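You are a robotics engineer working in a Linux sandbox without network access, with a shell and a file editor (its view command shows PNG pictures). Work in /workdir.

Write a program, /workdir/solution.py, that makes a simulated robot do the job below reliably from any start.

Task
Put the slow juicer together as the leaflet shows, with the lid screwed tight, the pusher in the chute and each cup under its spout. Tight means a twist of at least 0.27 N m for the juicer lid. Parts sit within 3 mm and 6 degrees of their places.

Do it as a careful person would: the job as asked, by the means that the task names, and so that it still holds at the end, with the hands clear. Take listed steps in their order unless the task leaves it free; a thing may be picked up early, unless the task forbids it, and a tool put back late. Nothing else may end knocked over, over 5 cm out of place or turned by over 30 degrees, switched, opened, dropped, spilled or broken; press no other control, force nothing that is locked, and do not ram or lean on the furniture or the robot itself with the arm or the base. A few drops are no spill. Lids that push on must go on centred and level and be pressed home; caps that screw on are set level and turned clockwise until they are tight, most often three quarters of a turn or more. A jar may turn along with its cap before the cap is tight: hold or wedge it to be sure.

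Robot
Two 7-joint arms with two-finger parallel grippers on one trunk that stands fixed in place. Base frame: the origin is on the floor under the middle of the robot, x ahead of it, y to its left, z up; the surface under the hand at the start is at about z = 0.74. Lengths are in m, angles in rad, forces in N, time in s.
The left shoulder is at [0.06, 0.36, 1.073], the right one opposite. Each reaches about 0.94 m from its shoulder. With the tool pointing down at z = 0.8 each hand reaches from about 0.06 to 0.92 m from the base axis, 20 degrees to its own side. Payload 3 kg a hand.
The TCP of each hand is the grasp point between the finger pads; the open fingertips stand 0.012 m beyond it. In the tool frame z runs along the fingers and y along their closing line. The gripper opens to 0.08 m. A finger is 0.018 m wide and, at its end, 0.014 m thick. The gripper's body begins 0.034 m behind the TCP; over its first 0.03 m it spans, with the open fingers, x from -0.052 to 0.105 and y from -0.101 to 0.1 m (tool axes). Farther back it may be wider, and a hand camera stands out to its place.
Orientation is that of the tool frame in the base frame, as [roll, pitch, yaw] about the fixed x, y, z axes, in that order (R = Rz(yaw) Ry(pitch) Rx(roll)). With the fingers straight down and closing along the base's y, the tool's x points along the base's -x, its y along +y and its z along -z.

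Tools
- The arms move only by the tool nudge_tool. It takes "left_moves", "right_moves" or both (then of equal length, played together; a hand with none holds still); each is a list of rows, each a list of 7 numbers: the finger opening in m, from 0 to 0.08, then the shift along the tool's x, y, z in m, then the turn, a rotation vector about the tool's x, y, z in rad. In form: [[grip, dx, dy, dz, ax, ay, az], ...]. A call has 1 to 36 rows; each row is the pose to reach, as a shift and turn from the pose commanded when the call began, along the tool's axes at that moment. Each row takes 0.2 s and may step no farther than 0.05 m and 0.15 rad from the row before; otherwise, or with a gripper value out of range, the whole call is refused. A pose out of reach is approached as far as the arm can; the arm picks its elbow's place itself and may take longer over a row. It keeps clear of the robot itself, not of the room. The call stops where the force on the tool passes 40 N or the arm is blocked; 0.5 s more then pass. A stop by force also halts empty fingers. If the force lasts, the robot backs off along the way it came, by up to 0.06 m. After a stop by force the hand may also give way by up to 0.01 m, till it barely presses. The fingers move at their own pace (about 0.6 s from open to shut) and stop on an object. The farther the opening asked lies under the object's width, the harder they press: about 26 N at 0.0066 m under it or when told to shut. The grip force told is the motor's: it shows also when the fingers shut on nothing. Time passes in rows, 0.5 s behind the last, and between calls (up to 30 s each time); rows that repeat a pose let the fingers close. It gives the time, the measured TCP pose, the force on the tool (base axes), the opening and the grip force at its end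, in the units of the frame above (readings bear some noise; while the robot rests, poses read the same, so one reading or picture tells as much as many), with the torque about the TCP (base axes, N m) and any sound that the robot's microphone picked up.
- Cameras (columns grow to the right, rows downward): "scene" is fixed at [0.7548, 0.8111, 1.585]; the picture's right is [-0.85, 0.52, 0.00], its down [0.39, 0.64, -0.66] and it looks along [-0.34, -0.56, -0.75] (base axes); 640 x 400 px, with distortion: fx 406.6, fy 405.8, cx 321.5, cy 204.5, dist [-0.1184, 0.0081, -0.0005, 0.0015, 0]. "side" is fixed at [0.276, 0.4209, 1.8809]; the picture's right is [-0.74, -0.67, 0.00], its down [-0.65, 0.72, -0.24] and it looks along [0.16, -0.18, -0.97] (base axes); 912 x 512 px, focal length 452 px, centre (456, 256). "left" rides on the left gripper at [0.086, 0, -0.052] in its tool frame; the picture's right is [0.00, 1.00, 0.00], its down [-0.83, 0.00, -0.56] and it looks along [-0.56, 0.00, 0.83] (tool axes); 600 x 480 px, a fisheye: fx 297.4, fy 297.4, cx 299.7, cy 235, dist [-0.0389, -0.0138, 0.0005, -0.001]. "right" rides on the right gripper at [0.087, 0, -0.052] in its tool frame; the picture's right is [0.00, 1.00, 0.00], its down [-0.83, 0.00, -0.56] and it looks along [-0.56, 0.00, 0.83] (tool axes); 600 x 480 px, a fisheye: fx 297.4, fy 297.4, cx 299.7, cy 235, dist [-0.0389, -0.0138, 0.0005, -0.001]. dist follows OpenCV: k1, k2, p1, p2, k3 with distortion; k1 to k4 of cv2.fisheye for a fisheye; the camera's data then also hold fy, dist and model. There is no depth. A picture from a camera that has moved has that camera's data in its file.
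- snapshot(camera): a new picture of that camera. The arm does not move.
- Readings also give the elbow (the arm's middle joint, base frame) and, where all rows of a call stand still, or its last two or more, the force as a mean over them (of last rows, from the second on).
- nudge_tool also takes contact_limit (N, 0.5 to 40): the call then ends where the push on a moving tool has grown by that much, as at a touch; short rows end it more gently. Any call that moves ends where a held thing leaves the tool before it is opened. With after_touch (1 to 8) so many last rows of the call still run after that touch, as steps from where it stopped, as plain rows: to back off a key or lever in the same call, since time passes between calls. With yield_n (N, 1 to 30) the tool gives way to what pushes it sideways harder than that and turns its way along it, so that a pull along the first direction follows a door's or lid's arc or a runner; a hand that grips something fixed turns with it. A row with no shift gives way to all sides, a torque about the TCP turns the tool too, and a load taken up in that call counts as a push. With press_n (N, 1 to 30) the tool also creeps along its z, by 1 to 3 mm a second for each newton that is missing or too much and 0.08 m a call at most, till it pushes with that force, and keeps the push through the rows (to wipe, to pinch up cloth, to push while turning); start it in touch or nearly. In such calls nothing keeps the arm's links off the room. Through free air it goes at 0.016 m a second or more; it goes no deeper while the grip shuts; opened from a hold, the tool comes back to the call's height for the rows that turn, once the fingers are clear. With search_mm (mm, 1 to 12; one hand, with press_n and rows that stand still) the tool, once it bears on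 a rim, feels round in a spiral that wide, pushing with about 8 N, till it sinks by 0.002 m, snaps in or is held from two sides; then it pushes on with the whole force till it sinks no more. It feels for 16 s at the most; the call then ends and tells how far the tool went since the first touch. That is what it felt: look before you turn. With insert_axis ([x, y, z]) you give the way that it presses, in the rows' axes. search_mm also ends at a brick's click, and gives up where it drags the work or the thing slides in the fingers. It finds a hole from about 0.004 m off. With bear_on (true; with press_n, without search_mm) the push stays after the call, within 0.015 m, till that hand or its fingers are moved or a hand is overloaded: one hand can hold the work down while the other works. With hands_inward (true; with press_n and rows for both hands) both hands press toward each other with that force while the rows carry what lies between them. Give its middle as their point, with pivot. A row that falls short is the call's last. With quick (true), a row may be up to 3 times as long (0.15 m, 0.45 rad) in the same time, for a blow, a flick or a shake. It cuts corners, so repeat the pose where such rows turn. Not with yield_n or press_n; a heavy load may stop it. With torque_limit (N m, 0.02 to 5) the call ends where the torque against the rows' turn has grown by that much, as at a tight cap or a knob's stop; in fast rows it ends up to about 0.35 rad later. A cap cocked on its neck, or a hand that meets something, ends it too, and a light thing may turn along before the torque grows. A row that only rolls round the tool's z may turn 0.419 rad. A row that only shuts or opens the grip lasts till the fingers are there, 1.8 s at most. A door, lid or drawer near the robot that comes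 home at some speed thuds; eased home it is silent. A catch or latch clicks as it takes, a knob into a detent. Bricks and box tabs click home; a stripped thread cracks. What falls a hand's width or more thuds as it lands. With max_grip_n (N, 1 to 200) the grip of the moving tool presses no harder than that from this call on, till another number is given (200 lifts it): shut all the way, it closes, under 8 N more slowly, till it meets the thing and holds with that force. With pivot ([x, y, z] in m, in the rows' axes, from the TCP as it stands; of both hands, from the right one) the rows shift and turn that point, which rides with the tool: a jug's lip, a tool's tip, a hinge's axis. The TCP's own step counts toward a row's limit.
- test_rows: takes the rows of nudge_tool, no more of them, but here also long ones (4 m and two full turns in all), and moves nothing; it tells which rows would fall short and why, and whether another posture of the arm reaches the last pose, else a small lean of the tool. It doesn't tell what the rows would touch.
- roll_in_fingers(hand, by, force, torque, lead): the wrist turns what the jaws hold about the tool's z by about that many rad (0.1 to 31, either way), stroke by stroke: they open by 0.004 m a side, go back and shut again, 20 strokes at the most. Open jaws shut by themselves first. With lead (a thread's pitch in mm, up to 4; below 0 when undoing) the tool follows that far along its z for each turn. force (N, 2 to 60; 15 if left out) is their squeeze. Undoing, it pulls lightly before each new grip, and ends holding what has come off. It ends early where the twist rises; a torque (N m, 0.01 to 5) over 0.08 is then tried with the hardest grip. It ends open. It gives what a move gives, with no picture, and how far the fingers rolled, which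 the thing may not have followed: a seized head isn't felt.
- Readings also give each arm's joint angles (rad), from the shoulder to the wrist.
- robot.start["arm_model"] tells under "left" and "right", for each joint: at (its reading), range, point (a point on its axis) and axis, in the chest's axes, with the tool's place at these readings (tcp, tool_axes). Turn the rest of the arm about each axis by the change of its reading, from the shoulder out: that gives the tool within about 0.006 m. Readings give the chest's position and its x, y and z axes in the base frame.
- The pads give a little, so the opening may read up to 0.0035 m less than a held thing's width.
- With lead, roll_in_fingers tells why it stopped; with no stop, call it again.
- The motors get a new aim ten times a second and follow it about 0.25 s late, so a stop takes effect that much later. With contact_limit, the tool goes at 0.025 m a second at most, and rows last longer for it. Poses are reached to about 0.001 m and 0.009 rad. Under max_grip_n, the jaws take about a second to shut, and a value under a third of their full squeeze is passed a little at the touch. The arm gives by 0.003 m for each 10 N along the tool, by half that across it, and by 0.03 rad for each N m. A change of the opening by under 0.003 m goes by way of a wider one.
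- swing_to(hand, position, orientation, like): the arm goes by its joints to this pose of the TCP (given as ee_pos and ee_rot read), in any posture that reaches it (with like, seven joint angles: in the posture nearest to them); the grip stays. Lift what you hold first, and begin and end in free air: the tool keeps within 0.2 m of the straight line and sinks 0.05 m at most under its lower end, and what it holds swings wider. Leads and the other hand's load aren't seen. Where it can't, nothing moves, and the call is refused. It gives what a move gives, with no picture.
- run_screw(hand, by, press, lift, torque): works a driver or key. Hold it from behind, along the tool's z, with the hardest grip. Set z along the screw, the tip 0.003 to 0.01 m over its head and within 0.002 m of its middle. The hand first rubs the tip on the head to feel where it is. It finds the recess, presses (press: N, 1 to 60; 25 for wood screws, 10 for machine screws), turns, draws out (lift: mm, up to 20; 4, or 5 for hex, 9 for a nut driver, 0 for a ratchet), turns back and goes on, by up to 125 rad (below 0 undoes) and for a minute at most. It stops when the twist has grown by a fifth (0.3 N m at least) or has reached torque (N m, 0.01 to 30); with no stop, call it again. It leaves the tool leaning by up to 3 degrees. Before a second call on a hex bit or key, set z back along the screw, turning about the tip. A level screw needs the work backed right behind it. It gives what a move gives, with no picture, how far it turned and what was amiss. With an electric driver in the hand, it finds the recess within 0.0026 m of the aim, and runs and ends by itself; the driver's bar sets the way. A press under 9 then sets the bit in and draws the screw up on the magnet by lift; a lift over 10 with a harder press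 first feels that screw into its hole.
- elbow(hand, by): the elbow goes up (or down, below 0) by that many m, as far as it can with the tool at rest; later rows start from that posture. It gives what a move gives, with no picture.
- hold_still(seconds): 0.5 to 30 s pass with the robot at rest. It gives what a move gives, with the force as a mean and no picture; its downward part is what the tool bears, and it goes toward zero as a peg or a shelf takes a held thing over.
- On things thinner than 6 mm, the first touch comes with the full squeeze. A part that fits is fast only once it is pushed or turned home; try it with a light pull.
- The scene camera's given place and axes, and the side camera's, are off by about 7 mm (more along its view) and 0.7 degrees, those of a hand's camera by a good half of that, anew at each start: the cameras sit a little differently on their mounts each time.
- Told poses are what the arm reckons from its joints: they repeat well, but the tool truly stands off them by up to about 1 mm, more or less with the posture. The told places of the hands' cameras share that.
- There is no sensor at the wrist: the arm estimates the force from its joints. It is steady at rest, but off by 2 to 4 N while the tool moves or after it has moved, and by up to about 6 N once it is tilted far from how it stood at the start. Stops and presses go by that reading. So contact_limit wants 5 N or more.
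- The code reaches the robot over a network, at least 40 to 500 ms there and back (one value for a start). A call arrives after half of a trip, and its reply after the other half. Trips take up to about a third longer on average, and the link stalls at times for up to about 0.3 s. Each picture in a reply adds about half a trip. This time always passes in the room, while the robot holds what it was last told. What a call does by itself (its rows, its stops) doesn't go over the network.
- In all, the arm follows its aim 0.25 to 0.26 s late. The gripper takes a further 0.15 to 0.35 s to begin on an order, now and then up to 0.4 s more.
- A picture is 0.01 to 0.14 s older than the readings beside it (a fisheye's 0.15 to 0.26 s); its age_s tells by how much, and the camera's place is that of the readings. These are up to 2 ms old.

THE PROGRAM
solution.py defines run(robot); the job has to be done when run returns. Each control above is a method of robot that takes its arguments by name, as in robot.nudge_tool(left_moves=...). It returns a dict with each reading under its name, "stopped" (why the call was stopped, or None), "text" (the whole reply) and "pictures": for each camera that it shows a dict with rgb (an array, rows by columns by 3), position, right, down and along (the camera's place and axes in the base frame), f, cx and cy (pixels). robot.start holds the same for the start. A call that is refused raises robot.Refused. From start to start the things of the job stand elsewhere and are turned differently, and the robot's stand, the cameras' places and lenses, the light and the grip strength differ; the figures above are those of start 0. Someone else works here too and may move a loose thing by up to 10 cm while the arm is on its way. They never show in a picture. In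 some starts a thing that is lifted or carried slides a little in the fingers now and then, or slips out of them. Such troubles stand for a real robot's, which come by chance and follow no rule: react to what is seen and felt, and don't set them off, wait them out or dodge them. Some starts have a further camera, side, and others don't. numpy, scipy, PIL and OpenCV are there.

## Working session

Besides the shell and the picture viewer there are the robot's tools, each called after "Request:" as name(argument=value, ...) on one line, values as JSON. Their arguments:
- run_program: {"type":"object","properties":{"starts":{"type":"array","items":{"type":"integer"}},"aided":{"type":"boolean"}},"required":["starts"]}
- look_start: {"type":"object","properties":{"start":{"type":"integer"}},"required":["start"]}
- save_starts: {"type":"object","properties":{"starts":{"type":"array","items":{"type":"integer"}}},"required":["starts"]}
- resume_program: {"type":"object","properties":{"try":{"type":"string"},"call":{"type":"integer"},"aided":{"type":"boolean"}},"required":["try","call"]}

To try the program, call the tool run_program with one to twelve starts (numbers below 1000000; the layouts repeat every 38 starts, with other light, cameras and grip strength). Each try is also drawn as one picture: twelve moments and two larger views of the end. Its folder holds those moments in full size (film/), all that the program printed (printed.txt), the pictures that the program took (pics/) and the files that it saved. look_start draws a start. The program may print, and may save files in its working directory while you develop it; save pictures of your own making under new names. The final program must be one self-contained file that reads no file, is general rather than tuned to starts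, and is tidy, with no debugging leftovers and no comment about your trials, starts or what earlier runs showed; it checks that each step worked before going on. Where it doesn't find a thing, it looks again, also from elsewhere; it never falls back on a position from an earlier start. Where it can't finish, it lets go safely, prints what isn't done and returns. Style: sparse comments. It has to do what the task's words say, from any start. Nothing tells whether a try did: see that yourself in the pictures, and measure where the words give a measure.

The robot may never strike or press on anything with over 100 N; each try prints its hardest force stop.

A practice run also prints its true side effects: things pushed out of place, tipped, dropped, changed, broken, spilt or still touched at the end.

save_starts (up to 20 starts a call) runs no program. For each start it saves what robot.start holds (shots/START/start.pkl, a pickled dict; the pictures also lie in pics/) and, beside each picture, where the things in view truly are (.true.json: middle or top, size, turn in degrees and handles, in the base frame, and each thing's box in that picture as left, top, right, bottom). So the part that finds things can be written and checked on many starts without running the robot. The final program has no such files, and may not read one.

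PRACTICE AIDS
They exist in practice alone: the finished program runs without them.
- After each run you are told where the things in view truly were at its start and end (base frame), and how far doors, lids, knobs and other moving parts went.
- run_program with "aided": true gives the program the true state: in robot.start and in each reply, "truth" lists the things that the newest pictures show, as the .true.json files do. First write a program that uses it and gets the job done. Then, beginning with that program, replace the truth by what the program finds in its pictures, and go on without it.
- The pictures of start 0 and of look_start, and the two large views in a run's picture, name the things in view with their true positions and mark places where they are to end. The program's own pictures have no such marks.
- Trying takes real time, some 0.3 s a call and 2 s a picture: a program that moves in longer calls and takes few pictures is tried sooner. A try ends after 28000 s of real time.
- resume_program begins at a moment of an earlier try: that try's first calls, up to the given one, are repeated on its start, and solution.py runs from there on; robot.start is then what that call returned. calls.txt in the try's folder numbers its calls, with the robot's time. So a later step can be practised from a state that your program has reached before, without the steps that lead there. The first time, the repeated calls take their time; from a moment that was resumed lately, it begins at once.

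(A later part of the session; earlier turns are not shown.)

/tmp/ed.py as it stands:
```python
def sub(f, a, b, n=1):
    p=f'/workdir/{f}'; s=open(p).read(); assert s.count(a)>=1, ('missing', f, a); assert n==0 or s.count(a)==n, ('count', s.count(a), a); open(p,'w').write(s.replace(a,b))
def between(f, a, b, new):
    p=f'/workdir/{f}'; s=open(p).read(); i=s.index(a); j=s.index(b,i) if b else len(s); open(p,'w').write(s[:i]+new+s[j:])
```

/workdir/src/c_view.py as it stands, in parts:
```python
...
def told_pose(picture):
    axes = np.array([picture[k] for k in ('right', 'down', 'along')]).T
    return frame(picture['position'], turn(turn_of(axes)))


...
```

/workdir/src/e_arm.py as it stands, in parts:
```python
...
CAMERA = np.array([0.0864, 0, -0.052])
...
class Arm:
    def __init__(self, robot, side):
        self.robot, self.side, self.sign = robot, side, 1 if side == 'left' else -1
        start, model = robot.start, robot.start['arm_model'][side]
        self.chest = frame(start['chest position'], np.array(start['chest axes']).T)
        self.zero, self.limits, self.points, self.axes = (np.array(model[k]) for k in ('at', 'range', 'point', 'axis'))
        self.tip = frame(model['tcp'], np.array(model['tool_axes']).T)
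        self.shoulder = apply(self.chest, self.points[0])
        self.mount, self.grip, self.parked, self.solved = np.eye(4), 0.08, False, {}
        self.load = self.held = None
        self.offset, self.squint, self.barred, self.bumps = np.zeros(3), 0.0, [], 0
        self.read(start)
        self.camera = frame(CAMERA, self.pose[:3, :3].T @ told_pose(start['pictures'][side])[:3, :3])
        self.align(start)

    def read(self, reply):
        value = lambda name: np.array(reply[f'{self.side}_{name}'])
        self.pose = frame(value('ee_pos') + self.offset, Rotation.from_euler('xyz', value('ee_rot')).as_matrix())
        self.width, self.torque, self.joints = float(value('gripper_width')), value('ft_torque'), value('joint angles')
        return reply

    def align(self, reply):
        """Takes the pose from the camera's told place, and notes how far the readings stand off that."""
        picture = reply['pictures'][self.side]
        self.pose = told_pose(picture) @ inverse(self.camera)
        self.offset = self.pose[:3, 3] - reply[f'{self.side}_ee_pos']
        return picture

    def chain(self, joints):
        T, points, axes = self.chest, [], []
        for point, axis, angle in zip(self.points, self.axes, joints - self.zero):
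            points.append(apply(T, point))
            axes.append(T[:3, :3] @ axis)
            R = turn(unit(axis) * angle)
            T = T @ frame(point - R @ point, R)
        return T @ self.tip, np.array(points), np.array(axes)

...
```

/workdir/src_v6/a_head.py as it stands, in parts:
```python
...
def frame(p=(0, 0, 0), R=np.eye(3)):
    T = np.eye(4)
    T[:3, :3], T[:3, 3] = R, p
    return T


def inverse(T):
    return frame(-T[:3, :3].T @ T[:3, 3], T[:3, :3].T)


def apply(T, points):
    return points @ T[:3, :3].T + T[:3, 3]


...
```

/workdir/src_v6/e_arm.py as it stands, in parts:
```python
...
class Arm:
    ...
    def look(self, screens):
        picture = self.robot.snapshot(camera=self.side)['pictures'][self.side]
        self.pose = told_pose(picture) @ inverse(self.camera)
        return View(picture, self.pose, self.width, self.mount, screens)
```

Request:
run_program(starts=[116,92,124,125,126,127,128,129,131,132,133,134], aided=true)

```text
start 116: the program crashed; ended at 7 s after 5 calls; force stops 0; side effects: none; picture: runs/031_start116/film.png
truly, at the start (base frame, m): juice cup middle [0.431, -0.127, 0.779], turned 161.0 degrees; pulp cup middle [0.431, -0.44, 0.79], turned -108.0 degrees; juicer bowl middle [0.657, 0.268, 0.777], turned 17.0 degrees; shaft seal middle [0.77, -0.415, 0.745], turned -43.0 degrees; wiper cage middle [0.428, 0.271, 0.782], turned 55.0 degrees; sieve basket middle [0.46, 0.099, 0.789], turned -40.0 degrees; auger middle [0.701, -0.623, 0.768], turned -170.0 degrees; pusher middle [0.57, -0.458, 0.785], turned -147.0 degrees; juicer lid middle [0.658, -0.329, 0.804], turned -69.0 degrees; juicer lid board middle [0.557, -0.415, 0.745], turned -86.0 degrees; juicer basket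 board middle [0.552, 0.189, 0.745], turned -91.0 degrees; slow juicer base middle [0.615, -0.1, 0.808], turned -90.0 degrees; bearing block middle [0.895, 0.177, 1.419], turned -90.0 degrees; slow juicer leaflet middle [0.882, -0.074, 0.873], turned -82.0 degrees; bearing block middle [0.937, 0.177, 1.419], turned -90.0 degrees
truly, at the end (base frame, m): juice cup middle [0.431, -0.127, 0.779], turned 161.0 degrees; pulp cup middle [0.431, -0.44, 0.79], turned -108.0 degrees; juicer bowl middle [0.657, 0.268, 0.777], turned 17.0 degrees; shaft seal middle [0.77, -0.415, 0.745], turned -43.0 degrees; wiper cage middle [0.428, 0.271, 0.782], turned 55.0 degrees; sieve basket middle [0.46, 0.099, 0.789], turned -40.0 degrees; auger middle [0.701, -0.623, 0.768], turned -170.0 degrees; pusher middle [0.57, -0.458, 0.785], turned -147.0 degrees; juicer lid middle [0.658, -0.329, 0.804], turned -69.0 degrees; juicer basket board middle [0.552, 0.189, 0.745], turned -91.0 degrees; slow juicer base middle [0.615, -0.1, 0.808], turned -90.0 degrees
Traceback (most recent call last):
  File "solution.py", line 1811, in run
    try: _run(spy)
         ~~~~^^^^^
  File "solution.py", line 1627, in run
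    job.assemble()
    ~~~~~~~~~~~~^^
  File "solution.py", line 1607, in assemble
    self.get_bearings()
    ~~~~~~~~~~~~~~~~~^^
  File "solution.py", line 1690, in g
    try: r = f(*a, **k)
             ~^^^^^^^^^
  File "solution.py", line 1265, in get_bearings
    base.pose = self.find_base()
                ~~~~~~~~~~~~~~^^
  File "solution.py", line 1690, in g
    try: r = f(*a, **k)
             ~^^^^^^^^^
  File "solution.py", line 1251, in find_base
    views = [self.look_at([arm], np.array([x, y, TABLE]), 0.45, -0.4 * arm.sign)]
             ~~~~~~~~~~~~^^^^^^^^^^^^^^^^^^^^^^^^^^^^^^^^^^^^^^^^^^^^^^^^^^^^^^^
  File "solution.py", line 1236, in look_at
    return self.look(arm)
           ~~~~~~~~~^^^^^
  File "solution.py", line 1228, in look
    return arm.look([part for part in self.named.values() if part is not arm.load])
           ~~~~~~~~^^^^^^^^^^^^^^^^^^^^^^^^^^^^^^^^^^^^^^^^^^^^^^^^^^^^^^^^^^^^^^^^
  File "solution.py", line 1690, in g
    try: r = f(*a, **k)
             ~^^^^^^^^^
  File "solution.py", line 899, in look
    picture = self.align(self.robot.snapshot(camera=self.side))
  File "solution.py", line 745, in align
    self.offset = self.pose[:3, 3] - reply[f'{self.side}_ee_pos']
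                                     ~~~~~^^^^^^^^^^^^^^^^^^^^^^^
KeyError: 'left_ee_pos'

start 92: the program crashed; ended at 7 s after 5 calls; force stops 0; side effects: none; picture: runs/031_start92/film.png
truly, at the start (base frame, m): juice cup middle [0.314, -0.282, 0.79], turned -152.0 degrees; pulp cup middle [0.322, -0.089, 0.779], turned 32.0 degrees; juicer bowl middle [0.54, 0.387, 0.777], turned -179.0 degrees; shaft seal middle [0.426, -0.427, 0.753], turned -134.0 degrees; wiper cage middle [0.309, 0.257, 0.782], turned 27.0 degrees; sieve basket middle [0.315, 0.04, 0.778], turned 44.0 degrees; auger middle [0.328, -0.476, 0.782], turned 87.0 degrees; pusher middle [0.545, -0.373, 0.785], turned 15.0 degrees; juicer lid middle [0.528, -0.222, 0.804], turned -176.0 degrees; slow juicer base middle [0.465, 0.0, 0.808], turned -90.0 degrees; bearing block middle [0.745, 0.277, 1.419], turned -90.0 degrees; slow juicer leaflet middle [0.734, 0.037, 0.873], turned -89.0 degrees; bearing block middle [0.787, 0.277, 1.419], turned -90.0 degrees; juicer lid board middle [0.409, -0.289, 0.745], turned -93.0 degrees; juicer basket board middle [0.404, 0.318, 0.745], turned -89.0 degrees
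truly, at the end (base frame, m): juice cup middle [0.314, -0.282, 0.79], turned -152.0 degrees; pulp cup middle [0.322, -0.089, 0.779], turned 32.0 degrees; juicer bowl middle [0.54, 0.387, 0.777], turned -179.0 degrees; shaft seal middle [0.426, -0.427, 0.753], turned -134.0 degrees; wiper cage middle [0.309, 0.257, 0.782], turned 27.0 degrees; sieve basket middle [0.315, 0.04, 0.778], turned 44.0 degrees; auger middle [0.328, -0.476, 0.782], turned 87.0 degrees; pusher middle [0.545, -0.373, 0.785], turned 15.0 degrees; juicer lid middle [0.528, -0.222, 0.804], turned -176.0 degrees; slow juicer base middle [0.465, 0.0, 0.808], turned -90.0 degrees; slow juicer leaflet middle [0.734, 0.037, 0.873], turned -89.0 degrees; juicer basket board middle [0.404, 0.318, 0.745], turned -89.0 degrees
Traceback (most recent call last):
  File "solution.py", line 1811, in run
    try: _run(spy)
         ~~~~^^^^^
  File "solution.py", line 1627, in run
    job.assemble()
    ~~~~~~~~~~~~^^
  File "solution.py", line 1607, in assemble
    self.get_bearings()
    ~~~~~~~~~~~~~~~~~^^
  File "solution.py", line 1690, in g
    try: r = f(*a, **k)
             ~^^^^^^^^^
  File "solution.py", line 1265, in get_bearings
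    base.pose = self.find_base()
                ~~~~~~~~~~~~~~^^
  File "solution.py", line 1690, in g
    try: r = f(*a, **k)
             ~^^^^^^^^^
  File "solution.py", line 1251, in find_base
    views = [self.look_at([arm], np.array([x, y, TABLE]), 0.45, -0.4 * arm.sign)]
             ~~~~~~~~~~~~^^^^^^^^^^^^^^^^^^^^^^^^^^^^^^^^^^^^^^^^^^^^^^^^^^^^^^^
  File "solution.py", line 1236, in look_at
    return self.look(arm)
           ~~~~~~~~~^^^^^
  File "solution.py", line 1228, in look
    return arm.look([part for part in self.named.values() if part is not arm.load])
           ~~~~~~~~^^^^^^^^^^^^^^^^^^^^^^^^^^^^^^^^^^^^^^^^^^^^^^^^^^^^^^^^^^^^^^^^
  File "solution.py", line 1690, in g
    try: r = f(*a, **k)
             ~^^^^^^^^^
  File "solution.py", line 899, in look
    picture = self.align(self.robot.snapshot(camera=self.side))
  File "solution.py", line 745, in align
    self.offset = self.pose[:3, 3] - reply[f'{self.side}_ee_pos']
                                     ~~~~~^^^^^^^^^^^^^^^^^^^^^^^
KeyError: 'left_ee_pos'

start 124: the program crashed; ended at 10 s after 7 calls; force stops 0; side effects: none; picture: runs/031_start124/film.png
truly, at the start (base frame, m): juice cup middle [0.624, -0.358, 0.779], turned 10.0 degrees; pulp cup middle [0.296, -0.211, 0.79], turned 111.0 degrees; juicer bowl middle [0.494, 0.399, 0.777], turned 94.0 degrees; shaft seal middle [0.28, -0.29, 0.751], turned 56.0 degrees; wiper cage middle [0.338, 0.421, 0.782], turned -166.0 degrees; sieve basket middle [0.271, -0.076, 0.778], turned -118.0 degrees; auger middle [0.485, -0.462, 0.782], turned -61.0 degrees; pusher middle [0.347, -0.459, 0.774], turned -152.0 degrees; juicer lid middle [0.423, -0.253, 0.804], turned -105.0 degrees; bearing block middle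 [0.745, 0.277, 1.419], turned -90.0 degrees; thumb nut middle [0.755, -0.337, 1.419], turned -90.0 degrees; bearing block middle [0.787, 0.277, 1.419], turned -90.0 degrees; slow juicer leaflet middle [0.778, -0.018, 0.873], turned -87.0 degrees; juicer basket board middle [0.435, 0.316, 0.745], turned -88.0 degrees; slow juicer base middle [0.465, 0.0, 0.808], turned -90.0 degrees; juicer lid board middle [0.44, -0.292, 0.745], turned -90.0 degrees
truly, at the end (base frame, m): juice cup middle [0.624, -0.358, 0.779], turned 10.0 degrees; pulp cup middle [0.296, -0.211, 0.79], turned 111.0 degrees; juicer bowl middle [0.494, 0.399, 0.777], turned 94.0 degrees; shaft seal middle [0.28, -0.29, 0.751], turned 56.0 degrees; wiper cage middle [0.338, 0.421, 0.782], turned -166.0 degrees; sieve basket middle [0.271, -0.076, 0.778], turned -118.0 degrees; auger middle [0.485, -0.462, 0.782], turned -61.0 degrees; pusher middle [0.347, -0.459, 0.774], turned -152.0 degrees; juicer lid middle [0.423, -0.253, 0.804], turned -105.0 degrees; slow juicer base middle [0.465, 0.0, 0.808], turned -90.0 degrees; juicer basket board middle [0.435, 0.316, 0.745], turned -88.0 degrees; slow juicer leaflet middle [0.778, -0.018, 0.873], turned -87.0 degrees; thumb nut middle [0.755, -0.337, 1.419], turned -90.0 degrees
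Traceback (most recent call last):
  File "solution.py", line 1811, in run
    try: _run(spy)
         ~~~~^^^^^
  File "solution.py", line 1627, in run
    job.assemble()
    ~~~~~~~~~~~~^^
  File "solution.py", line 1607, in assemble
    self.get_bearings()
    ~~~~~~~~~~~~~~~~~^^
  File "solution.py", line 1690, in g
    try: r = f(*a, **k)
             ~^^^^^^^^^
  File "solution.py", line 1265, in get_bearings
    base.pose = self.find_base()
                ~~~~~~~~~~~~~~^^
  File "solution.py", line 1690, in g
    try: r = f(*a, **k)
             ~^^^^^^^^^
  File "solution.py", line 1251, in find_base
    views = [self.look_at([arm], np.array([x, y, TABLE]), 0.45, -0.4 * arm.sign)]
             ~~~~~~~~~~~~^^^^^^^^^^^^^^^^^^^^^^^^^^^^^^^^^^^^^^^^^^^^^^^^^^^^^^^
  File "solution.py", line 1236, in look_at
    return self.look(arm)
           ~~~~~~~~~^^^^^
  File "solution.py", line 1228, in look
    return arm.look([part for part in self.named.values() if part is not arm.load])
           ~~~~~~~~^^^^^^^^^^^^^^^^^^^^^^^^^^^^^^^^^^^^^^^^^^^^^^^^^^^^^^^^^^^^^^^^
  File "solution.py", line 1690, in g
    try: r = f(*a, **k)
             ~^^^^^^^^^
  File "solution.py", line 899, in look
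    picture = self.align(self.robot.snapshot(camera=self.side))
  File "solution.py", line 745, in align
    self.offset = self.pose[:3, 3] - reply[f'{self.side}_ee_pos']
                                     ~~~~~^^^^^^^^^^^^^^^^^^^^^^^
KeyError: 'left_ee_pos'

start 125: the program crashed; ended at 11 s after 7 calls; force stops 0; side effects: none; picture: runs/031_start125/film.png
truly, at the start (base frame, m): juice cup middle [0.68, -0.13, 0.779], turned 104.0 degrees; pulp cup middle [0.453, -0.334, 0.79], turned 76.0 degrees; juicer bowl middle [0.717, 0.377, 0.777], turned 63.0 degrees; shaft seal middle [0.423, -0.027, 0.745], turned -108.0 degrees; wiper cage middle [0.549, 0.291, 0.782], turned -35.0 degrees; sieve basket middle [0.432, 0.097, 0.778], turned 32.0 degrees; auger middle [0.63, -0.468, 0.782], turned -102.0 degrees; pusher middle [0.602, -0.189, 0.785], turned 6.0 degrees; juicer lid middle [0.652, -0.319, 0.804], turned -16.0 degrees; bearing block middle [0.845, 0.277, 1.419], turned -90.0 degrees; juicer basket board middle [0.566, 0.329, 0.745], turned -85.0 degrees; juicer lid board middle [0.54, -0.292, 0.745], turned -90.0 degrees; bearing block middle [0.887, 0.277, 1.419], turned -90.0 degrees; slow juicer base middle [0.565, 0.0, 0.808], turned -90.0 degrees
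truly, at the end (base frame, m): juice cup middle [0.68, -0.13, 0.779], turned 104.0 degrees; pulp cup middle [0.453, -0.334, 0.79], turned 76.0 degrees; juicer bowl middle [0.717, 0.377, 0.777], turned 63.0 degrees; shaft seal middle [0.423, -0.027, 0.745], turned -108.0 degrees; wiper cage middle [0.549, 0.291, 0.782], turned -35.0 degrees; sieve basket middle [0.432, 0.097, 0.778], turned 32.0 degrees; auger middle [0.63, -0.468, 0.782], turned -102.0 degrees; pusher middle [0.602, -0.189, 0.785], turned 6.0 degrees; juicer lid middle [0.652, -0.319, 0.804], turned -16.0 degrees; slow juicer base middle [0.565, 0.0, 0.808], turned -90.0 degrees; juicer basket board middle [0.566, 0.329, 0.745], turned -85.0 degrees
Traceback (most recent call last):
  File "solution.py", line 1811, in run
    try: _run(spy)
         ~~~~^^^^^
  File "solution.py", line 1627, in run
    job.assemble()
    ~~~~~~~~~~~~^^
  File "solution.py", line 1607, in assemble
    self.get_bearings()
    ~~~~~~~~~~~~~~~~~^^
  File "solution.py", line 1690, in g
    try: r = f(*a, **k)
             ~^^^^^^^^^
  File "solution.py", line 1265, in get_bearings
    base.pose = self.find_base()
                ~~~~~~~~~~~~~~^^
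  File "solution.py", line 1690, in g
    try: r = f(*a, **k)
             ~^^^^^^^^^
  File "solution.py", line 1251, in find_base
    views = [self.look_at([arm], np.array([x, y, TABLE]), 0.45, -0.4 * arm.sign)]
             ~~~~~~~~~~~~^^^^^^^^^^^^^^^^^^^^^^^^^^^^^^^^^^^^^^^^^^^^^^^^^^^^^^^
  File "solution.py", line 1236, in look_at
    return self.look(arm)
           ~~~~~~~~~^^^^^
  File "solution.py", line 1228, in look
    return arm.look([part for part in self.named.values() if part is not arm.load])
           ~~~~~~~~^^^^^^^^^^^^^^^^^^^^^^^^^^^^^^^^^^^^^^^^^^^^^^^^^^^^^^^^^^^^^^^^
  File "solution.py", line 1690, in g
    try: r = f(*a, **k)
             ~^^^^^^^^^
  File "solution.py", line 899, in look
    picture = self.align(self.robot.snapshot(camera=self.side))
  File "solution.py", line 745, in align
    self.offset = self.pose[:3, 3] - reply[f'{self.side}_ee_pos']
                                     ~~~~~^^^^^^^^^^^^^^^^^^^^^^^
KeyError: 'left_ee_pos'

start 126: the program crashed; ended at 8 s after 5 calls; force stops 0; side effects: none; picture: runs/031_start126/film.png
truly, at the start (base frame, m): juice cup middle [0.372, -0.403, 0.779], turned 82.0 degrees; pulp cup middle [0.428, -0.001, 0.779], turned 134.0 degrees; juicer bowl middle [0.642, 0.319, 0.777], turned 74.0 degrees; shaft seal middle [0.613, -0.516, 0.745], turned 124.0 degrees; wiper cage middle [0.464, 0.434, 0.782], turned 8.0 degrees; sieve basket middle [0.401, 0.282, 0.789], turned 98.0 degrees; auger middle [0.414, -0.163, 0.793], turned -13.0 degrees; pusher middle [0.58, -0.403, 0.774], turned 72.0 degrees; juicer lid middle [0.569, -0.203, 0.804], turned 150.0 degrees; slow juicer base middle [0.565, 0.05, 0.808], turned -90.0 degrees; juicer lid board middle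 [0.54, -0.242, 0.745], turned -90.0 degrees; juicer basket board middle [0.521, 0.332, 0.745], turned -87.0 degrees; thumb nut middle [0.855, -0.287, 1.419], turned -90.0 degrees; thumb nut middle [0.855, -0.347, 1.419], turned -90.0 degrees; slow juicer leaflet middle [0.88, 0.084, 0.873], turned -96.0 degrees
truly, at the end (base frame, m): juice cup middle [0.372, -0.403, 0.779], turned 82.0 degrees; pulp cup middle [0.428, -0.001, 0.779], turned 134.0 degrees; juicer bowl middle [0.642, 0.319, 0.777], turned 74.0 degrees; shaft seal middle [0.613, -0.516, 0.745], turned 124.0 degrees; wiper cage middle [0.464, 0.434, 0.782], turned 8.0 degrees; sieve basket middle [0.401, 0.282, 0.789], turned 98.0 degrees; auger middle [0.414, -0.163, 0.793], turned -13.0 degrees; pusher middle [0.58, -0.403, 0.774], turned 72.0 degrees; juicer lid middle [0.569, -0.203, 0.804], turned 150.0 degrees; slow juicer base middle [0.565, 0.05, 0.808], turned -90.0 degrees; juicer basket board middle [0.521, 0.332, 0.745], turned -87.0 degrees
Traceback (most recent call last):
  File "solution.py", line 1811, in run
    try: _run(spy)
         ~~~~^^^^^
  File "solution.py", line 1627, in run
    job.assemble()
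    ~~~~~~~~~~~~^^
  File "solution.py", line 1607, in assemble
    self.get_bearings()
    ~~~~~~~~~~~~~~~~~^^
  File "solution.py", line 1690, in g
    try: r = f(*a, **k)
             ~^^^^^^^^^
  File "solution.py", line 1265, in get_bearings
    base.pose = self.find_base()
                ~~~~~~~~~~~~~~^^
  File "solution.py", line 1690, in g
    try: r = f(*a, **k)
             ~^^^^^^^^^
  File "solution.py", line 1251, in find_base
    views = [self.look_at([arm], np.array([x, y, TABLE]), 0.45, -0.4 * arm.sign)]
             ~~~~~~~~~~~~^^^^^^^^^^^^^^^^^^^^^^^^^^^^^^^^^^^^^^^^^^^^^^^^^^^^^^^
  File "solution.py", line 1236, in look_at
    return self.look(arm)
           ~~~~~~~~~^^^^^
  File "solution.py", line 1228, in look
    return arm.look([part for part in self.named.values() if part is not arm.load])
           ~~~~~~~~^^^^^^^^^^^^^^^^^^^^^^^^^^^^^^^^^^^^^^^^^^^^^^^^^^^^^^^^^^^^^^^^
  File "solution.py", line 1690, in g
    try: r = f(*a, **k)
             ~^^^^^^^^^
  File "solution.py", line 899, in look
    picture = self.align(self.robot.snapshot(camera=self.side))
  File "solution.py", line 745, in align
    self.offset = self.pose[:3, 3] - reply[f'{self.side}_ee_pos']
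                                     ~~~~~^^^^^^^^^^^^^^^^^^^^^^^
KeyError: 'left_ee_pos'

start 127: the program crashed; ended at 7 s after 5 calls; force stops 0; side effects: none; picture: runs/031_start127/film.png
truly, at the start (base frame, m): juice cup middle [0.351, -0.26, 0.79], turned 92.0 degrees; pulp cup middle [0.677, -0.374, 0.779], turned 169.0 degrees; juicer bowl middle [0.62, 0.291, 0.777], turned 38.0 degrees; shaft seal middle [0.329, -0.349, 0.754], turned 145.0 degrees; wiper cage middle [0.364, 0.323, 0.782], turned 114.0 degrees; sieve basket middle [0.37, 0.093, 0.778], turned -80.0 degrees; auger middle [0.414, -0.503, 0.793], turned -137.0 degrees; pusher middle [0.301, -0.523, 0.774], turned 144.0 degrees; juicer lid middle [0.523, -0.295, 0.804], turned -16.0 degrees; slow juicer base middle [0.515, -0.05, 0.808], turned -90.0 degrees; juicer basket board middle [0.504, 0.252, 0.745], turned -92.0 degrees; juicer lid board middle [0.482, -0.378, 0.745], turned -94.0 degrees
truly, at the end (base frame, m): juice cup middle [0.351, -0.26, 0.79], turned 92.0 degrees; pulp cup middle [0.677, -0.374, 0.779], turned 169.0 degrees; juicer bowl middle [0.62, 0.291, 0.777], turned 38.0 degrees; shaft seal middle [0.329, -0.349, 0.754], turned 145.0 degrees; wiper cage middle [0.364, 0.323, 0.782], turned 114.0 degrees; sieve basket middle [0.37, 0.093, 0.778], turned -80.0 degrees; auger middle [0.414, -0.503, 0.793], turned -137.0 degrees; pusher middle [0.301, -0.523, 0.774], turned 144.0 degrees; juicer lid middle [0.523, -0.295, 0.804], turned -16.0 degrees; slow juicer base middle [0.515, -0.05, 0.808], turned -90.0 degrees; juicer basket board middle [0.504, 0.252, 0.745], turned -92.0 degrees
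Traceback (most recent call last):
  File "solution.py", line 1811, in run
    try: _run(spy)
         ~~~~^^^^^
  File "solution.py", line 1627, in run
    job.assemble()
    ~~~~~~~~~~~~^^
  File "solution.py", line 1607, in assemble
    self.get_bearings()
    ~~~~~~~~~~~~~~~~~^^
  File "solution.py", line 1690, in g
    try: r = f(*a, **k)
             ~^^^^^^^^^
  File "solution.py", line 1265, in get_bearings
    base.pose = self.find_base()
                ~~~~~~~~~~~~~~^^
  File "solution.py", line 1690, in g
    try: r = f(*a, **k)
             ~^^^^^^^^^
  File "solution.py", line 1251, in find_base
    views = [self.look_at([arm], np.array([x, y, TABLE]), 0.45, -0.4 * arm.sign)]
             ~~~~~~~~~~~~^^^^^^^^^^^^^^^^^^^^^^^^^^^^^^^^^^^^^^^^^^^^^^^^^^^^^^^
  File "solution.py", line 1236, in look_at
    return self.look(arm)
           ~~~~~~~~~^^^^^
  File "solution.py", line 1228, in look
    return arm.look([part for part in self.named.values() if part is not arm.load])
           ~~~~~~~~^^^^^^^^^^^^^^^^^^^^^^^^^^^^^^^^^^^^^^^^^^^^^^^^^^^^^^^^^^^^^^^^
  File "solution.py", line 1690, in g
    try: r = f(*a, **k)
             ~^^^^^^^^^
  File "solution.py", line 899, in look
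    picture = self.align(self.robot.snapshot(camera=self.side))
  File "solution.py", line 745, in align
    self.offset = self.pose[:3, 3] - reply[f'{self.side}_ee_pos']
                                     ~~~~~^^^^^^^^^^^^^^^^^^^^^^^
KeyError: 'left_ee_pos'

start 128: the program crashed; ended at 7 s after 5 calls; force stops 0; side effects: none; picture: runs/031_start128/film.png
truly, at the start (base frame, m): juice cup middle [0.469, -0.249, 0.779], turned -41.0 degrees; pulp cup middle [0.701, -0.505, 0.784], turned -26.0 degrees; juicer bowl middle [0.789, 0.245, 0.777], turned -179.0 degrees; shaft seal middle [0.65, -0.226, 0.756], turned 65.0 degrees; wiper cage middle [0.494, 0.362, 0.778], turned 129.0 degrees; sieve basket middle [0.606, 0.188, 0.789], turned 162.0 degrees; auger middle [0.843, -0.342, 0.782], turned -16.0 degrees; pusher middle [0.84, -0.48, 0.774], turned -138.0 degrees; juicer lid middle [0.718, -0.364, 0.804], turned 29.0 degrees; juicer lid board middle [0.66, -0.353, 0.745], turned -86.0 degrees; slow juicer base middle [0.665, -0.05, 0.808], turned -90.0 degrees; juicer basket board middle [0.641, 0.236, 0.745], turned -86.0 degrees
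truly, at the end (base frame, m): juice cup middle [0.469, -0.249, 0.779], turned -41.0 degrees; pulp cup middle [0.701, -0.505, 0.784], turned -26.0 degrees; juicer bowl middle [0.789, 0.245, 0.777], turned -179.0 degrees; shaft seal middle [0.65, -0.226, 0.756], turned 65.0 degrees; wiper cage middle [0.494, 0.362, 0.778], turned 129.0 degrees; sieve basket middle [0.606, 0.188, 0.789], turned 162.0 degrees; auger middle [0.843, -0.342, 0.782], turned -16.0 degrees; pusher middle [0.84, -0.48, 0.774], turned -138.0 degrees; juicer lid middle [0.718, -0.364, 0.804], turned 29.0 degrees; slow juicer base middle [0.665, -0.05, 0.808], turned -90.0 degrees; juicer basket board middle [0.641, 0.236, 0.745], turned -86.0 degrees
Traceback (most recent call last):
  File "solution.py", line 1811, in run
    try: _run(spy)
         ~~~~^^^^^
  File "solution.py", line 1627, in run
    job.assemble()
    ~~~~~~~~~~~~^^
  File "solution.py", line 1607, in assemble
    self.get_bearings()
    ~~~~~~~~~~~~~~~~~^^
  File "solution.py", line 1690, in g
    try: r = f(*a, **k)
             ~^^^^^^^^^
  File "solution.py", line 1265, in get_bearings
    base.pose = self.find_base()
                ~~~~~~~~~~~~~~^^
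  File "solution.py", line 1690, in g
    try: r = f(*a, **k)
             ~^^^^^^^^^
  File "solution.py", line 1251, in find_base
    views = [self.look_at([arm], np.array([x, y, TABLE]), 0.45, -0.4 * arm.sign)]
             ~~~~~~~~~~~~^^^^^^^^^^^^^^^^^^^^^^^^^^^^^^^^^^^^^^^^^^^^^^^^^^^^^^^
  File "solution.py", line 1236, in look_at
    return self.look(arm)
           ~~~~~~~~~^^^^^
  File "solution.py", line 1228, in look
    return arm.look([part for part in self.named.values() if part is not arm.load])
           ~~~~~~~~^^^^^^^^^^^^^^^^^^^^^^^^^^^^^^^^^^^^^^^^^^^^^^^^^^^^^^^^^^^^^^^^
  File "solution.py", line 1690, in g
    try: r = f(*a, **k)
             ~^^^^^^^^^
  File "solution.py", line 899, in look
    picture = self.align(self.robot.snapshot(camera=self.side))
  File "solution.py", line 745, in align
    self.offset = self.pose[:3, 3] - reply[f'{self.side}_ee_pos']
                                     ~~~~~^^^^^^^^^^^^^^^^^^^^^^^
KeyError: 'left_ee_pos'

start 129: the program crashed; ended at 16 s after 11 calls; force stops 0; side effects: none; picture: runs/031_start129/film.png
truly, at the start (base frame, m): juice cup middle [0.741, 0.09, 0.779], turned -25.0 degrees; pulp cup middle [0.497, -0.361, 0.779], turned -83.0 degrees; juicer bowl middle [0.694, 0.52, 0.777], turned -56.0 degrees; shaft seal middle [0.853, -0.159, 0.745], turned -75.0 degrees; wiper cage middle [0.533, 0.505, 0.782], turned -69.0 degrees; sieve basket middle [0.499, 0.367, 0.789], turned -42.0 degrees; auger middle [0.664, -0.302, 0.793], turned 5.0 degrees; pusher middle [0.465, -0.258, 0.785], turned 145.0 degrees; juicer lid middle [0.457, 0.077, 0.793], turned -168.0 degrees; slow juicer base middle [0.615, 0.1, 0.808], turned -90.0 degrees; juicer lid board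 middle [0.572, -0.18, 0.745], turned -87.0 degrees
truly, at the end (base frame, m): juice cup middle [0.741, 0.09, 0.779], turned -25.0 degrees; pulp cup middle [0.497, -0.361, 0.779], turned -83.0 degrees; juicer bowl middle [0.694, 0.52, 0.777], turned -56.0 degrees; shaft seal middle [0.853, -0.159, 0.745], turned -75.0 degrees; wiper cage middle [0.533, 0.505, 0.782], turned -69.0 degrees; sieve basket middle [0.499, 0.367, 0.789], turned -42.0 degrees; auger middle [0.664, -0.302, 0.793], turned 5.0 degrees; pusher middle [0.465, -0.258, 0.785], turned 145.0 degrees; juicer lid middle [0.457, 0.077, 0.793], turned -168.0 degrees; slow juicer base middle [0.615, 0.1, 0.808], turned -90.0 degrees; juicer lid board middle [0.572, -0.18, 0.745], turned -87.0 degrees
Traceback (most recent call last):
  File "solution.py", line 1811, in run
    try: _run(spy)
         ~~~~^^^^^
  File "solution.py", line 1627, in run
    job.assemble()
    ~~~~~~~~~~~~^^
  File "solution.py", line 1607, in assemble
    self.get_bearings()
    ~~~~~~~~~~~~~~~~~^^
  File "solution.py", line 1690, in g
    try: r = f(*a, **k)
             ~^^^^^^^^^
  File "solution.py", line 1265, in get_bearings
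    base.pose = self.find_base()
                ~~~~~~~~~~~~~~^^
  File "solution.py", line 1690, in g
    try: r = f(*a, **k)
             ~^^^^^^^^^
  File "solution.py", line 1251, in find_base
    views = [self.look_at([arm], np.array([x, y, TABLE]), 0.45, -0.4 * arm.sign)]
             ~~~~~~~~~~~~^^^^^^^^^^^^^^^^^^^^^^^^^^^^^^^^^^^^^^^^^^^^^^^^^^^^^^^
  File "solution.py", line 1236, in look_at
    return self.look(arm)
           ~~~~~~~~~^^^^^
  File "solution.py", line 1228, in look
    return arm.look([part for part in self.named.values() if part is not arm.load])
           ~~~~~~~~^^^^^^^^^^^^^^^^^^^^^^^^^^^^^^^^^^^^^^^^^^^^^^^^^^^^^^^^^^^^^^^^
  File "solution.py", line 1690, in g
    try: r = f(*a, **k)
             ~^^^^^^^^^
  File "solution.py", line 899, in look
    picture = self.align(self.robot.snapshot(camera=self.side))
  File "solution.py", line 745, in align
    self.offset = self.pose[:3, 3] - reply[f'{self.side}_ee_pos']
                                     ~~~~~^^^^^^^^^^^^^^^^^^^^^^^
KeyError: 'left_ee_pos'

start 131: the program crashed; ended at 8 s after 5 calls; force stops 0; side effects: none; picture: runs/031_start131/film.png
truly, at the start (base frame, m): juice cup middle [0.486, -0.52, 0.779], turned 18.0 degrees; pulp cup middle [0.57, -0.4, 0.79], turned 123.0 degrees; juicer bowl middle [0.596, 0.214, 0.777], turned 156.0 degrees; shaft seal middle [0.589, -0.594, 0.745], turned -89.0 degrees; wiper cage middle [0.496, 0.373, 0.782], turned 77.0 degrees; sieve basket middle [0.416, -0.063, 0.778], turned 179.0 degrees; auger middle [0.693, -0.161, 0.782], turned -167.0 degrees; pusher middle [0.372, -0.427, 0.774], turned 123.0 degrees; juicer lid middle [0.46, -0.26, 0.804], turned -83.0 degrees; juicer lid board middle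 [0.553, -0.331, 0.745], turned -89.0 degrees; slow juicer base middle [0.565, -0.05, 0.808], turned -90.0 degrees; juicer basket board middle [0.568, 0.27, 0.745], turned -95.0 degrees; slow juicer leaflet middle [0.877, -0.088, 0.873], turned -88.0 degrees; bearing block middle [0.845, 0.227, 1.419], turned -90.0 degrees
truly, at the end (base frame, m): juice cup middle [0.486, -0.52, 0.779], turned 18.0 degrees; pulp cup middle [0.57, -0.4, 0.79], turned 123.0 degrees; juicer bowl middle [0.596, 0.214, 0.777], turned 156.0 degrees; shaft seal middle [0.589, -0.594, 0.745], turned -89.0 degrees; wiper cage middle [0.496, 0.373, 0.782], turned 77.0 degrees; sieve basket middle [0.416, -0.063, 0.778], turned 179.0 degrees; auger middle [0.693, -0.161, 0.782], turned -167.0 degrees; pusher middle [0.372, -0.427, 0.774], turned 123.0 degrees; juicer lid middle [0.46, -0.26, 0.804], turned -83.0 degrees; slow juicer base middle [0.565, -0.05, 0.808], turned -90.0 degrees; juicer basket board middle [0.568, 0.27, 0.745], turned -95.0 degrees
Traceback (most recent call last):
  File "solution.py", line 1811, in run
    try: _run(spy)
         ~~~~^^^^^
  File "solution.py", line 1627, in run
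    job.assemble()
    ~~~~~~~~~~~~^^
  File "solution.py", line 1607, in assemble
    self.get_bearings()
    ~~~~~~~~~~~~~~~~~^^
  File "solution.py", line 1690, in g
    try: r = f(*a, **k)
             ~^^^^^^^^^
  File "solution.py", line 1265, in get_bearings
    base.pose = self.find_base()
                ~~~~~~~~~~~~~~^^
  File "solution.py", line 1690, in g
    try: r = f(*a, **k)
             ~^^^^^^^^^
  File "solution.py", line 1251, in find_base
    views = [self.look_at([arm], np.array([x, y, TABLE]), 0.45, -0.4 * arm.sign)]
             ~~~~~~~~~~~~^^^^^^^^^^^^^^^^^^^^^^^^^^^^^^^^^^^^^^^^^^^^^^^^^^^^^^^
  File "solution.py", line 1236, in look_at
    return self.look(arm)
           ~~~~~~~~~^^^^^
  File "solution.py", line 1228, in look
    return arm.look([part for part in self.named.values() if part is not arm.load])
           ~~~~~~~~^^^^^^^^^^^^^^^^^^^^^^^^^^^^^^^^^^^^^^^^^^^^^^^^^^^^^^^^^^^^^^^^
  File "solution.py", line 1690, in g
    try: r = f(*a, **k)
             ~^^^^^^^^^
  File "solution.py", line 899, in look
    picture = self.align(self.robot.snapshot(camera=self.side))
  File "solution.py", line 745, in align
    self.offset = self.pose[:3, 3] - reply[f'{self.side}_ee_pos']
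                                     ~~~~~^^^^^^^^^^^^^^^^^^^^^^^
KeyError: 'left_ee_pos'

start 132: the program crashed; ended at 7 s after 5 calls; force stops 0; side effects: none; picture: runs/031_start132/film.png
truly, at the start (base frame, m): juice cup middle [0.585, -0.292, 0.79], turned 134.0 degrees; pulp cup middle [0.424, -0.518, 0.779], turned -164.0 degrees; juicer bowl middle [0.661, 0.289, 0.777], turned 80.0 degrees; shaft seal middle [0.606, -0.55, 0.745], turned 143.0 degrees; wiper cage middle [0.458, 0.33, 0.782], turned -159.0 degrees; sieve basket middle [0.462, 0.205, 0.789], turned -8.0 degrees; auger middle [0.695, -0.153, 0.782], turned -27.0 degrees; pusher middle [0.441, -0.402, 0.785], turned -57.0 degrees; juicer lid middle [0.722, -0.373, 0.8], turned -118.0 degrees; slow juicer base middle [0.565, -0.05, 0.808], turned -90.0 degrees; juicer basket board middle [0.555, 0.246, 0.745], turned -83.0 degrees; juicer lid board middle [0.54, -0.342, 0.745], turned -90.0 degrees; slow juicer leaflet middle [0.867, -0.053, 0.873], turned -94.0 degrees
truly, at the end (base frame, m): juice cup middle [0.585, -0.292, 0.79], turned 134.0 degrees; pulp cup middle [0.424, -0.518, 0.779], turned -164.0 degrees; juicer bowl middle [0.661, 0.289, 0.777], turned 80.0 degrees; shaft seal middle [0.606, -0.55, 0.745], turned 143.0 degrees; wiper cage middle [0.458, 0.33, 0.782], turned -159.0 degrees; sieve basket middle [0.462, 0.205, 0.789], turned -8.0 degrees; auger middle [0.695, -0.153, 0.782], turned -27.0 degrees; pusher middle [0.441, -0.402, 0.785], turned -57.0 degrees; juicer lid middle [0.722, -0.373, 0.8], turned -118.0 degrees; slow juicer base middle [0.565, -0.05, 0.808], turned -90.0 degrees; juicer basket board middle [0.555, 0.246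, 0.745], turned -83.0 degrees
Traceback (most recent call last):
  File "solution.py", line 1811, in run
    try: _run(spy)
         ~~~~^^^^^
  File "solution.py", line 1627, in run
    job.assemble()
    ~~~~~~~~~~~~^^
  File "solution.py", line 1607, in assemble
    self.get_bearings()
    ~~~~~~~~~~~~~~~~~^^
  File "solution.py", line 1690, in g
    try: r = f(*a, **k)
             ~^^^^^^^^^
  File "solution.py", line 1265, in get_bearings
    base.pose = self.find_base()
                ~~~~~~~~~~~~~~^^
  File "solution.py", line 1690, in g
    try: r = f(*a, **k)
             ~^^^^^^^^^
  File "solution.py", line 1251, in find_base
    views = [self.look_at([arm], np.array([x, y, TABLE]), 0.45, -0.4 * arm.sign)]
             ~~~~~~~~~~~~^^^^^^^^^^^^^^^^^^^^^^^^^^^^^^^^^^^^^^^^^^^^^^^^^^^^^^^
  File "solution.py", line 1236, in look_at
    return self.look(arm)
           ~~~~~~~~~^^^^^
  File "solution.py", line 1228, in look
    return arm.look([part for part in self.named.values() if part is not arm.load])
           ~~~~~~~~^^^^^^^^^^^^^^^^^^^^^^^^^^^^^^^^^^^^^^^^^^^^^^^^^^^^^^^^^^^^^^^^
  File "solution.py", line 1690, in g
    try: r = f(*a, **k)
             ~^^^^^^^^^
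  File "solution.py", line 899, in look
    picture = self.align(self.robot.snapshot(camera=self.side))
  File "solution.py", line 745, in align
    self.offset = self.pose[:3, 3] - reply[f'{self.side}_ee_pos']
                                     ~~~~~^^^^^^^^^^^^^^^^^^^^^^^
KeyError: 'left_ee_pos'

start 133: the program crashed; ended at 6 s after 5 calls; force stops 0; side effects: none; picture: runs/031_start133/film.png
truly, at the start (base frame, m): juice cup middle [0.339, -0.239, 0.779], turned -58.0 degrees; pulp cup middle [0.644, -0.472, 0.779], turned -48.0 degrees; juicer bowl middle [0.505, 0.17, 0.777], turned 37.0 degrees; shaft seal middle [0.345, -0.581, 0.745], turned 94.0 degrees; wiper cage middle [0.3, 0.165, 0.782], turned -78.0 degrees; sieve basket middle [0.3, -0.088, 0.778], turned 96.0 degrees; auger middle [0.42, -0.535, 0.793], turned -17.0 degrees; pusher middle [0.275, -0.47, 0.774], turned -2.0 degrees; juicer lid middle [0.583, -0.587, 0.799], turned -101.0 degrees; slow juicer leaflet middle [0.788, -0.117, 0.873], turned -90.0 degrees; slow juicer base middle [0.465, -0.1, 0.808], turned -90.0 degrees; juicer lid board middle [0.459, -0.428, 0.745], turned -98.0 degrees; juicer basket board middle [0.407, 0.207, 0.745], turned -89.0 degrees
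truly, at the end (base frame, m): juice cup middle [0.339, -0.239, 0.779], turned -58.0 degrees; pulp cup middle [0.644, -0.472, 0.779], turned -48.0 degrees; juicer bowl middle [0.505, 0.17, 0.777], turned 37.0 degrees; shaft seal middle [0.345, -0.581, 0.745], turned 94.0 degrees; wiper cage middle [0.3, 0.165, 0.782], turned -78.0 degrees; sieve basket middle [0.3, -0.088, 0.778], turned 96.0 degrees; auger middle [0.42, -0.535, 0.793], turned -17.0 degrees; pusher middle [0.275, -0.47, 0.774], turned -2.0 degrees; juicer lid middle [0.583, -0.587, 0.799], turned -101.0 degrees; juicer basket board middle [0.407, 0.207, 0.745], turned -89.0 degrees; slow juicer base middle [0.465, -0.1, 0.808], turned -90.0 degrees
Traceback (most recent call last):
  File "solution.py", line 1811, in run
    try: _run(spy)
         ~~~~^^^^^
  File "solution.py", line 1627, in run
    job.assemble()
    ~~~~~~~~~~~~^^
  File "solution.py", line 1607, in assemble
    self.get_bearings()
    ~~~~~~~~~~~~~~~~~^^
  File "solution.py", line 1690, in g
    try: r = f(*a, **k)
             ~^^^^^^^^^
  File "solution.py", line 1265, in get_bearings
    base.pose = self.find_base()
                ~~~~~~~~~~~~~~^^
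  File "solution.py", line 1690, in g
    try: r = f(*a, **k)
             ~^^^^^^^^^
  File "solution.py", line 1251, in find_base
    views = [self.look_at([arm], np.array([x, y, TABLE]), 0.45, -0.4 * arm.sign)]
             ~~~~~~~~~~~~^^^^^^^^^^^^^^^^^^^^^^^^^^^^^^^^^^^^^^^^^^^^^^^^^^^^^^^
  File "solution.py", line 1236, in look_at
    return self.look(arm)
           ~~~~~~~~~^^^^^
  File "solution.py", line 1228, in look
    return arm.look([part for part in self.named.values() if part is not arm.load])
           ~~~~~~~~^^^^^^^^^^^^^^^^^^^^^^^^^^^^^^^^^^^^^^^^^^^^^^^^^^^^^^^^^^^^^^^^
  File "solution.py", line 1690, in g
    try: r = f(*a, **k)
             ~^^^^^^^^^
  File "solution.py", line 899, in look
    picture = self.align(self.robot.snapshot(camera=self.side))
  File "solution.py", line 745, in align
    self.offset = self.pose[:3, 3] - reply[f'{self.side}_ee_pos']
                                     ~~~~~^^^^^^^^^^^^^^^^^^^^^^^
KeyError: 'left_ee_pos'

start 134: the program crashed; ended at 10 s after 7 calls; force stops 0; side effects: none; picture: runs/031_start134/film.png
truly, at the start (base frame, m): juice cup middle [0.356, 0.071, 0.779], turned -6.0 degrees; pulp cup middle [0.333, -0.334, 0.779], turned -29.0 degrees; juicer bowl middle [0.576, 0.225, 0.777], turned 155.0 degrees; shaft seal middle [0.313, -0.184, 0.745], turned 113.0 degrees; wiper cage middle [0.401, 0.369, 0.782], turned -119.0 degrees; sieve basket middle [0.371, 0.219, 0.789], turned 158.0 degrees; auger middle [0.427, -0.38, 0.793], turned 58.0 degrees; pusher middle [0.413, -0.18, 0.785], turned 180.0 degrees; juicer lid middle [0.615, -0.258, 0.804], turned -175.0 degrees; juicer basket board middle [0.488, 0.297, 0.745], turned -96.0 degrees; bearing block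 middle [0.795, 0.277, 1.419], turned -90.0 degrees; slow juicer leaflet middle [0.792, 0.029, 0.873], turned -90.0 degrees; bearing block middle [0.837, 0.277, 1.419], turned -90.0 degrees; slow juicer base middle [0.515, 0.0, 0.808], turned -90.0 degrees; mash pan middle [0.855, 0.373, 1.433], turned -90.0 degrees; juicer lid board middle [0.515, -0.289, 0.745], turned -93.0 degrees
truly, at the end (base frame, m): juice cup middle [0.356, 0.071, 0.779], turned -6.0 degrees; pulp cup middle [0.333, -0.334, 0.779], turned -29.0 degrees; juicer bowl middle [0.576, 0.225, 0.777], turned 155.0 degrees; shaft seal middle [0.313, -0.184, 0.745], turned 113.0 degrees; wiper cage middle [0.401, 0.369, 0.782], turned -119.0 degrees; sieve basket middle [0.371, 0.219, 0.789], turned 158.0 degrees; auger middle [0.427, -0.38, 0.793], turned 58.0 degrees; pusher middle [0.413, -0.18, 0.785], turned 180.0 degrees; juicer lid middle [0.615, -0.258, 0.804], turned -175.0 degrees; slow juicer base middle [0.515, 0.0, 0.808], turned -90.0 degrees; juicer basket board middle [0.488, 0.297, 0.745], turned -96.0 degrees; slow juicer leaflet middle [0.792, 0.029, 0.873], turned -90.0 degrees
Traceback (most recent call last):
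  File "solution.py", line 1811, in run
    try: _run(spy)
         ~~~~^^^^^
  File "solution.py", line 1627, in run
    job.assemble()
    ~~~~~~~~~~~~^^
  File "solution.py", line 1607, in assemble
    self.get_bearings()
    ~~~~~~~~~~~~~~~~~^^
  File "solution.py", line 1690, in g
    try: r = f(*a, **k)
             ~^^^^^^^^^
  File "solution.py", line 1265, in get_bearings
    base.pose = self.find_base()
                ~~~~~~~~~~~~~~^^
  File "solution.py", line 1690, in g
    try: r = f(*a, **k)
             ~^^^^^^^^^
  File "solution.py", line 1251, in find_base
    views = [self.look_at([arm], np.array([x, y, TABLE]), 0.45, -0.4 * arm.sign)]
             ~~~~~~~~~~~~^^^^^^^^^^^^^^^^^^^^^^^^^^^^^^^^^^^^^^^^^^^^^^^^^^^^^^^
  File "solution.py", line 1236, in look_at
    return self.look(arm)
           ~~~~~~~~~^^^^^
  File "solution.py", line 1228, in look
    return arm.look([part for part in self.named.values() if part is not arm.load])
           ~~~~~~~~^^^^^^^^^^^^^^^^^^^^^^^^^^^^^^^^^^^^^^^^^^^^^^^^^^^^^^^^^^^^^^^^
  File "solution.py", line 1690, in g
    try: r = f(*a, **k)
             ~^^^^^^^^^
  File "solution.py", line 899, in look
    picture = self.align(self.robot.snapshot(camera=self.side))
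  File "solution.py", line 745, in align
    self.offset = self.pose[:3, 3] - reply[f'{self.side}_ee_pos']
                                     ~~~~~^^^^^^^^^^^^^^^^^^^^^^^
KeyError: 'left_ee_pos'
```

```bash
cd /workdir; python3 - <<'E'
exec(open('/tmp/ed.py').read())
between('src/e_arm.py',"    def align(self, reply):","    def chain(self","")
sub('src/e_arm.py',"""        self.camera = frame(CAMERA, self.pose[:3, :3].T @ told_pose(start['pictures'][side])[:3, :3])
        self.align(start)
""","""        # The pose readings stand off the camera's told places by a small, steady offset.
        told = told_pose(start['pictures'][side])
        self.camera = frame(CAMERA, self.pose[:3, :3].T @ told[:3, :3])
        self.offset = told[:3, 3] - apply(self.pose, CAMERA)
        self.read(start)
""")
sub('src/e_arm.py',"""        picture = self.align(self.robot.snapshot(camera=self.side))
""","""        picture = self.robot.snapshot(camera=self.side)['pictures'][self.side]
        self.pose = told_pose(picture) @ inverse(self.camera)
""")
E
sed -n 42,68p src/e_arm.py; python3 dev/build.py
```

```text
class Arm:
    def __init__(self, robot, side):
        self.robot, self.side, self.sign = robot, side, 1 if side == 'left' else -1
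        start, model = robot.start, robot.start['arm_model'][side]
        self.chest = frame(start['chest position'], np.array(start['chest axes']).T)
        self.zero, self.limits, self.points, self.axes = (np.array(model[k]) for k in ('at', 'range', 'point', 'axis'))
        self.tip = frame(model['tcp'], np.array(model['tool_axes']).T)
        self.shoulder = apply(self.chest, self.points[0])
        self.mount, self.grip, self.parked, self.solved = np.eye(4), 0.08, False, {}
        self.load = self.held = None
        self.offset, self.squint, self.barred, self.bumps = np.zeros(3), 0.0, [], 0
        self.read(start)
        # The pose readings stand off the camera's told places by a small, steady offset.
        told = told_pose(start['pictures'][side])
        self.camera = frame(CAMERA, self.pose[:3, :3].T @ told[:3, :3])
        self.offset = told[:3, 3] - apply(self.pose, CAMERA)
        self.read(start)

    def read(self, reply):
        value = lambda name: np.array(reply[f'{self.side}_{name}'])
        self.pose = frame(value('ee_pos') + self.offset, Rotation.from_euler('xyz', value('ee_rot')).as_matrix())
        self.width, self.torque, self.joints = float(value('gripper_width')), value('ft_torque'), value('joint angles')
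        return reply

    def chain(self, joints):
1814 lines
```

Request:
run_program(starts=[116], aided=true)

```text
start 116: the program ran to its end; ended at 656 s after 368 calls; force stops 0; side effects: none; picture: runs/032_start116/film.png
truly, at the start (base frame, m): juice cup middle [0.431, -0.127, 0.779], turned 161.0 degrees; pulp cup middle [0.431, -0.44, 0.79], turned -108.0 degrees; juicer bowl middle [0.657, 0.268, 0.777], turned 17.0 degrees; shaft seal middle [0.77, -0.415, 0.745], turned -43.0 degrees; wiper cage middle [0.428, 0.271, 0.782], turned 55.0 degrees; sieve basket middle [0.46, 0.099, 0.789], turned -40.0 degrees; auger middle [0.701, -0.623, 0.768], turned -170.0 degrees; pusher middle [0.57, -0.458, 0.785], turned -147.0 degrees; juicer lid middle [0.658, -0.329, 0.804], turned -69.0 degrees; juicer lid board middle [0.557, -0.415, 0.745], turned -86.0 degrees; juicer basket board middle [0.552, 0.189, 0.745], turned -91.0 degrees; slow juicer base middle [0.615, -0.1, 0.808], turned -90.0 degrees; bearing block middle [0.895, 0.177, 1.419], turned -90.0 degrees; slow juicer leaflet middle [0.882, -0.074, 0.873], turned -82.0 degrees; bearing block middle [0.937, 0.177, 1.419], turned -90.0 degrees
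truly, at the end (base frame, m): juice cup middle [0.615, -0.008, 0.787], turned -164.0 degrees; pulp cup middle [0.616, -0.192, 0.787], turned -72.0 degrees; juicer bowl middle [0.615, -0.101, 0.871], turned -91.0 degrees; shaft seal middle [0.615, -0.1, 0.854], turned -150.0 degrees; wiper cage middle [0.616, -0.1, 0.88], turned -1.0 degrees; sieve basket middle [0.615, -0.101, 0.887], turned -45.0 degrees; auger middle [0.615, -0.1, 0.901], turned -149.0 degrees; pusher middle [0.616, -0.101, 0.985], turned -106.0 degrees; juicer lid middle [0.615, -0.101, 0.94], turned -178.0 degrees
```

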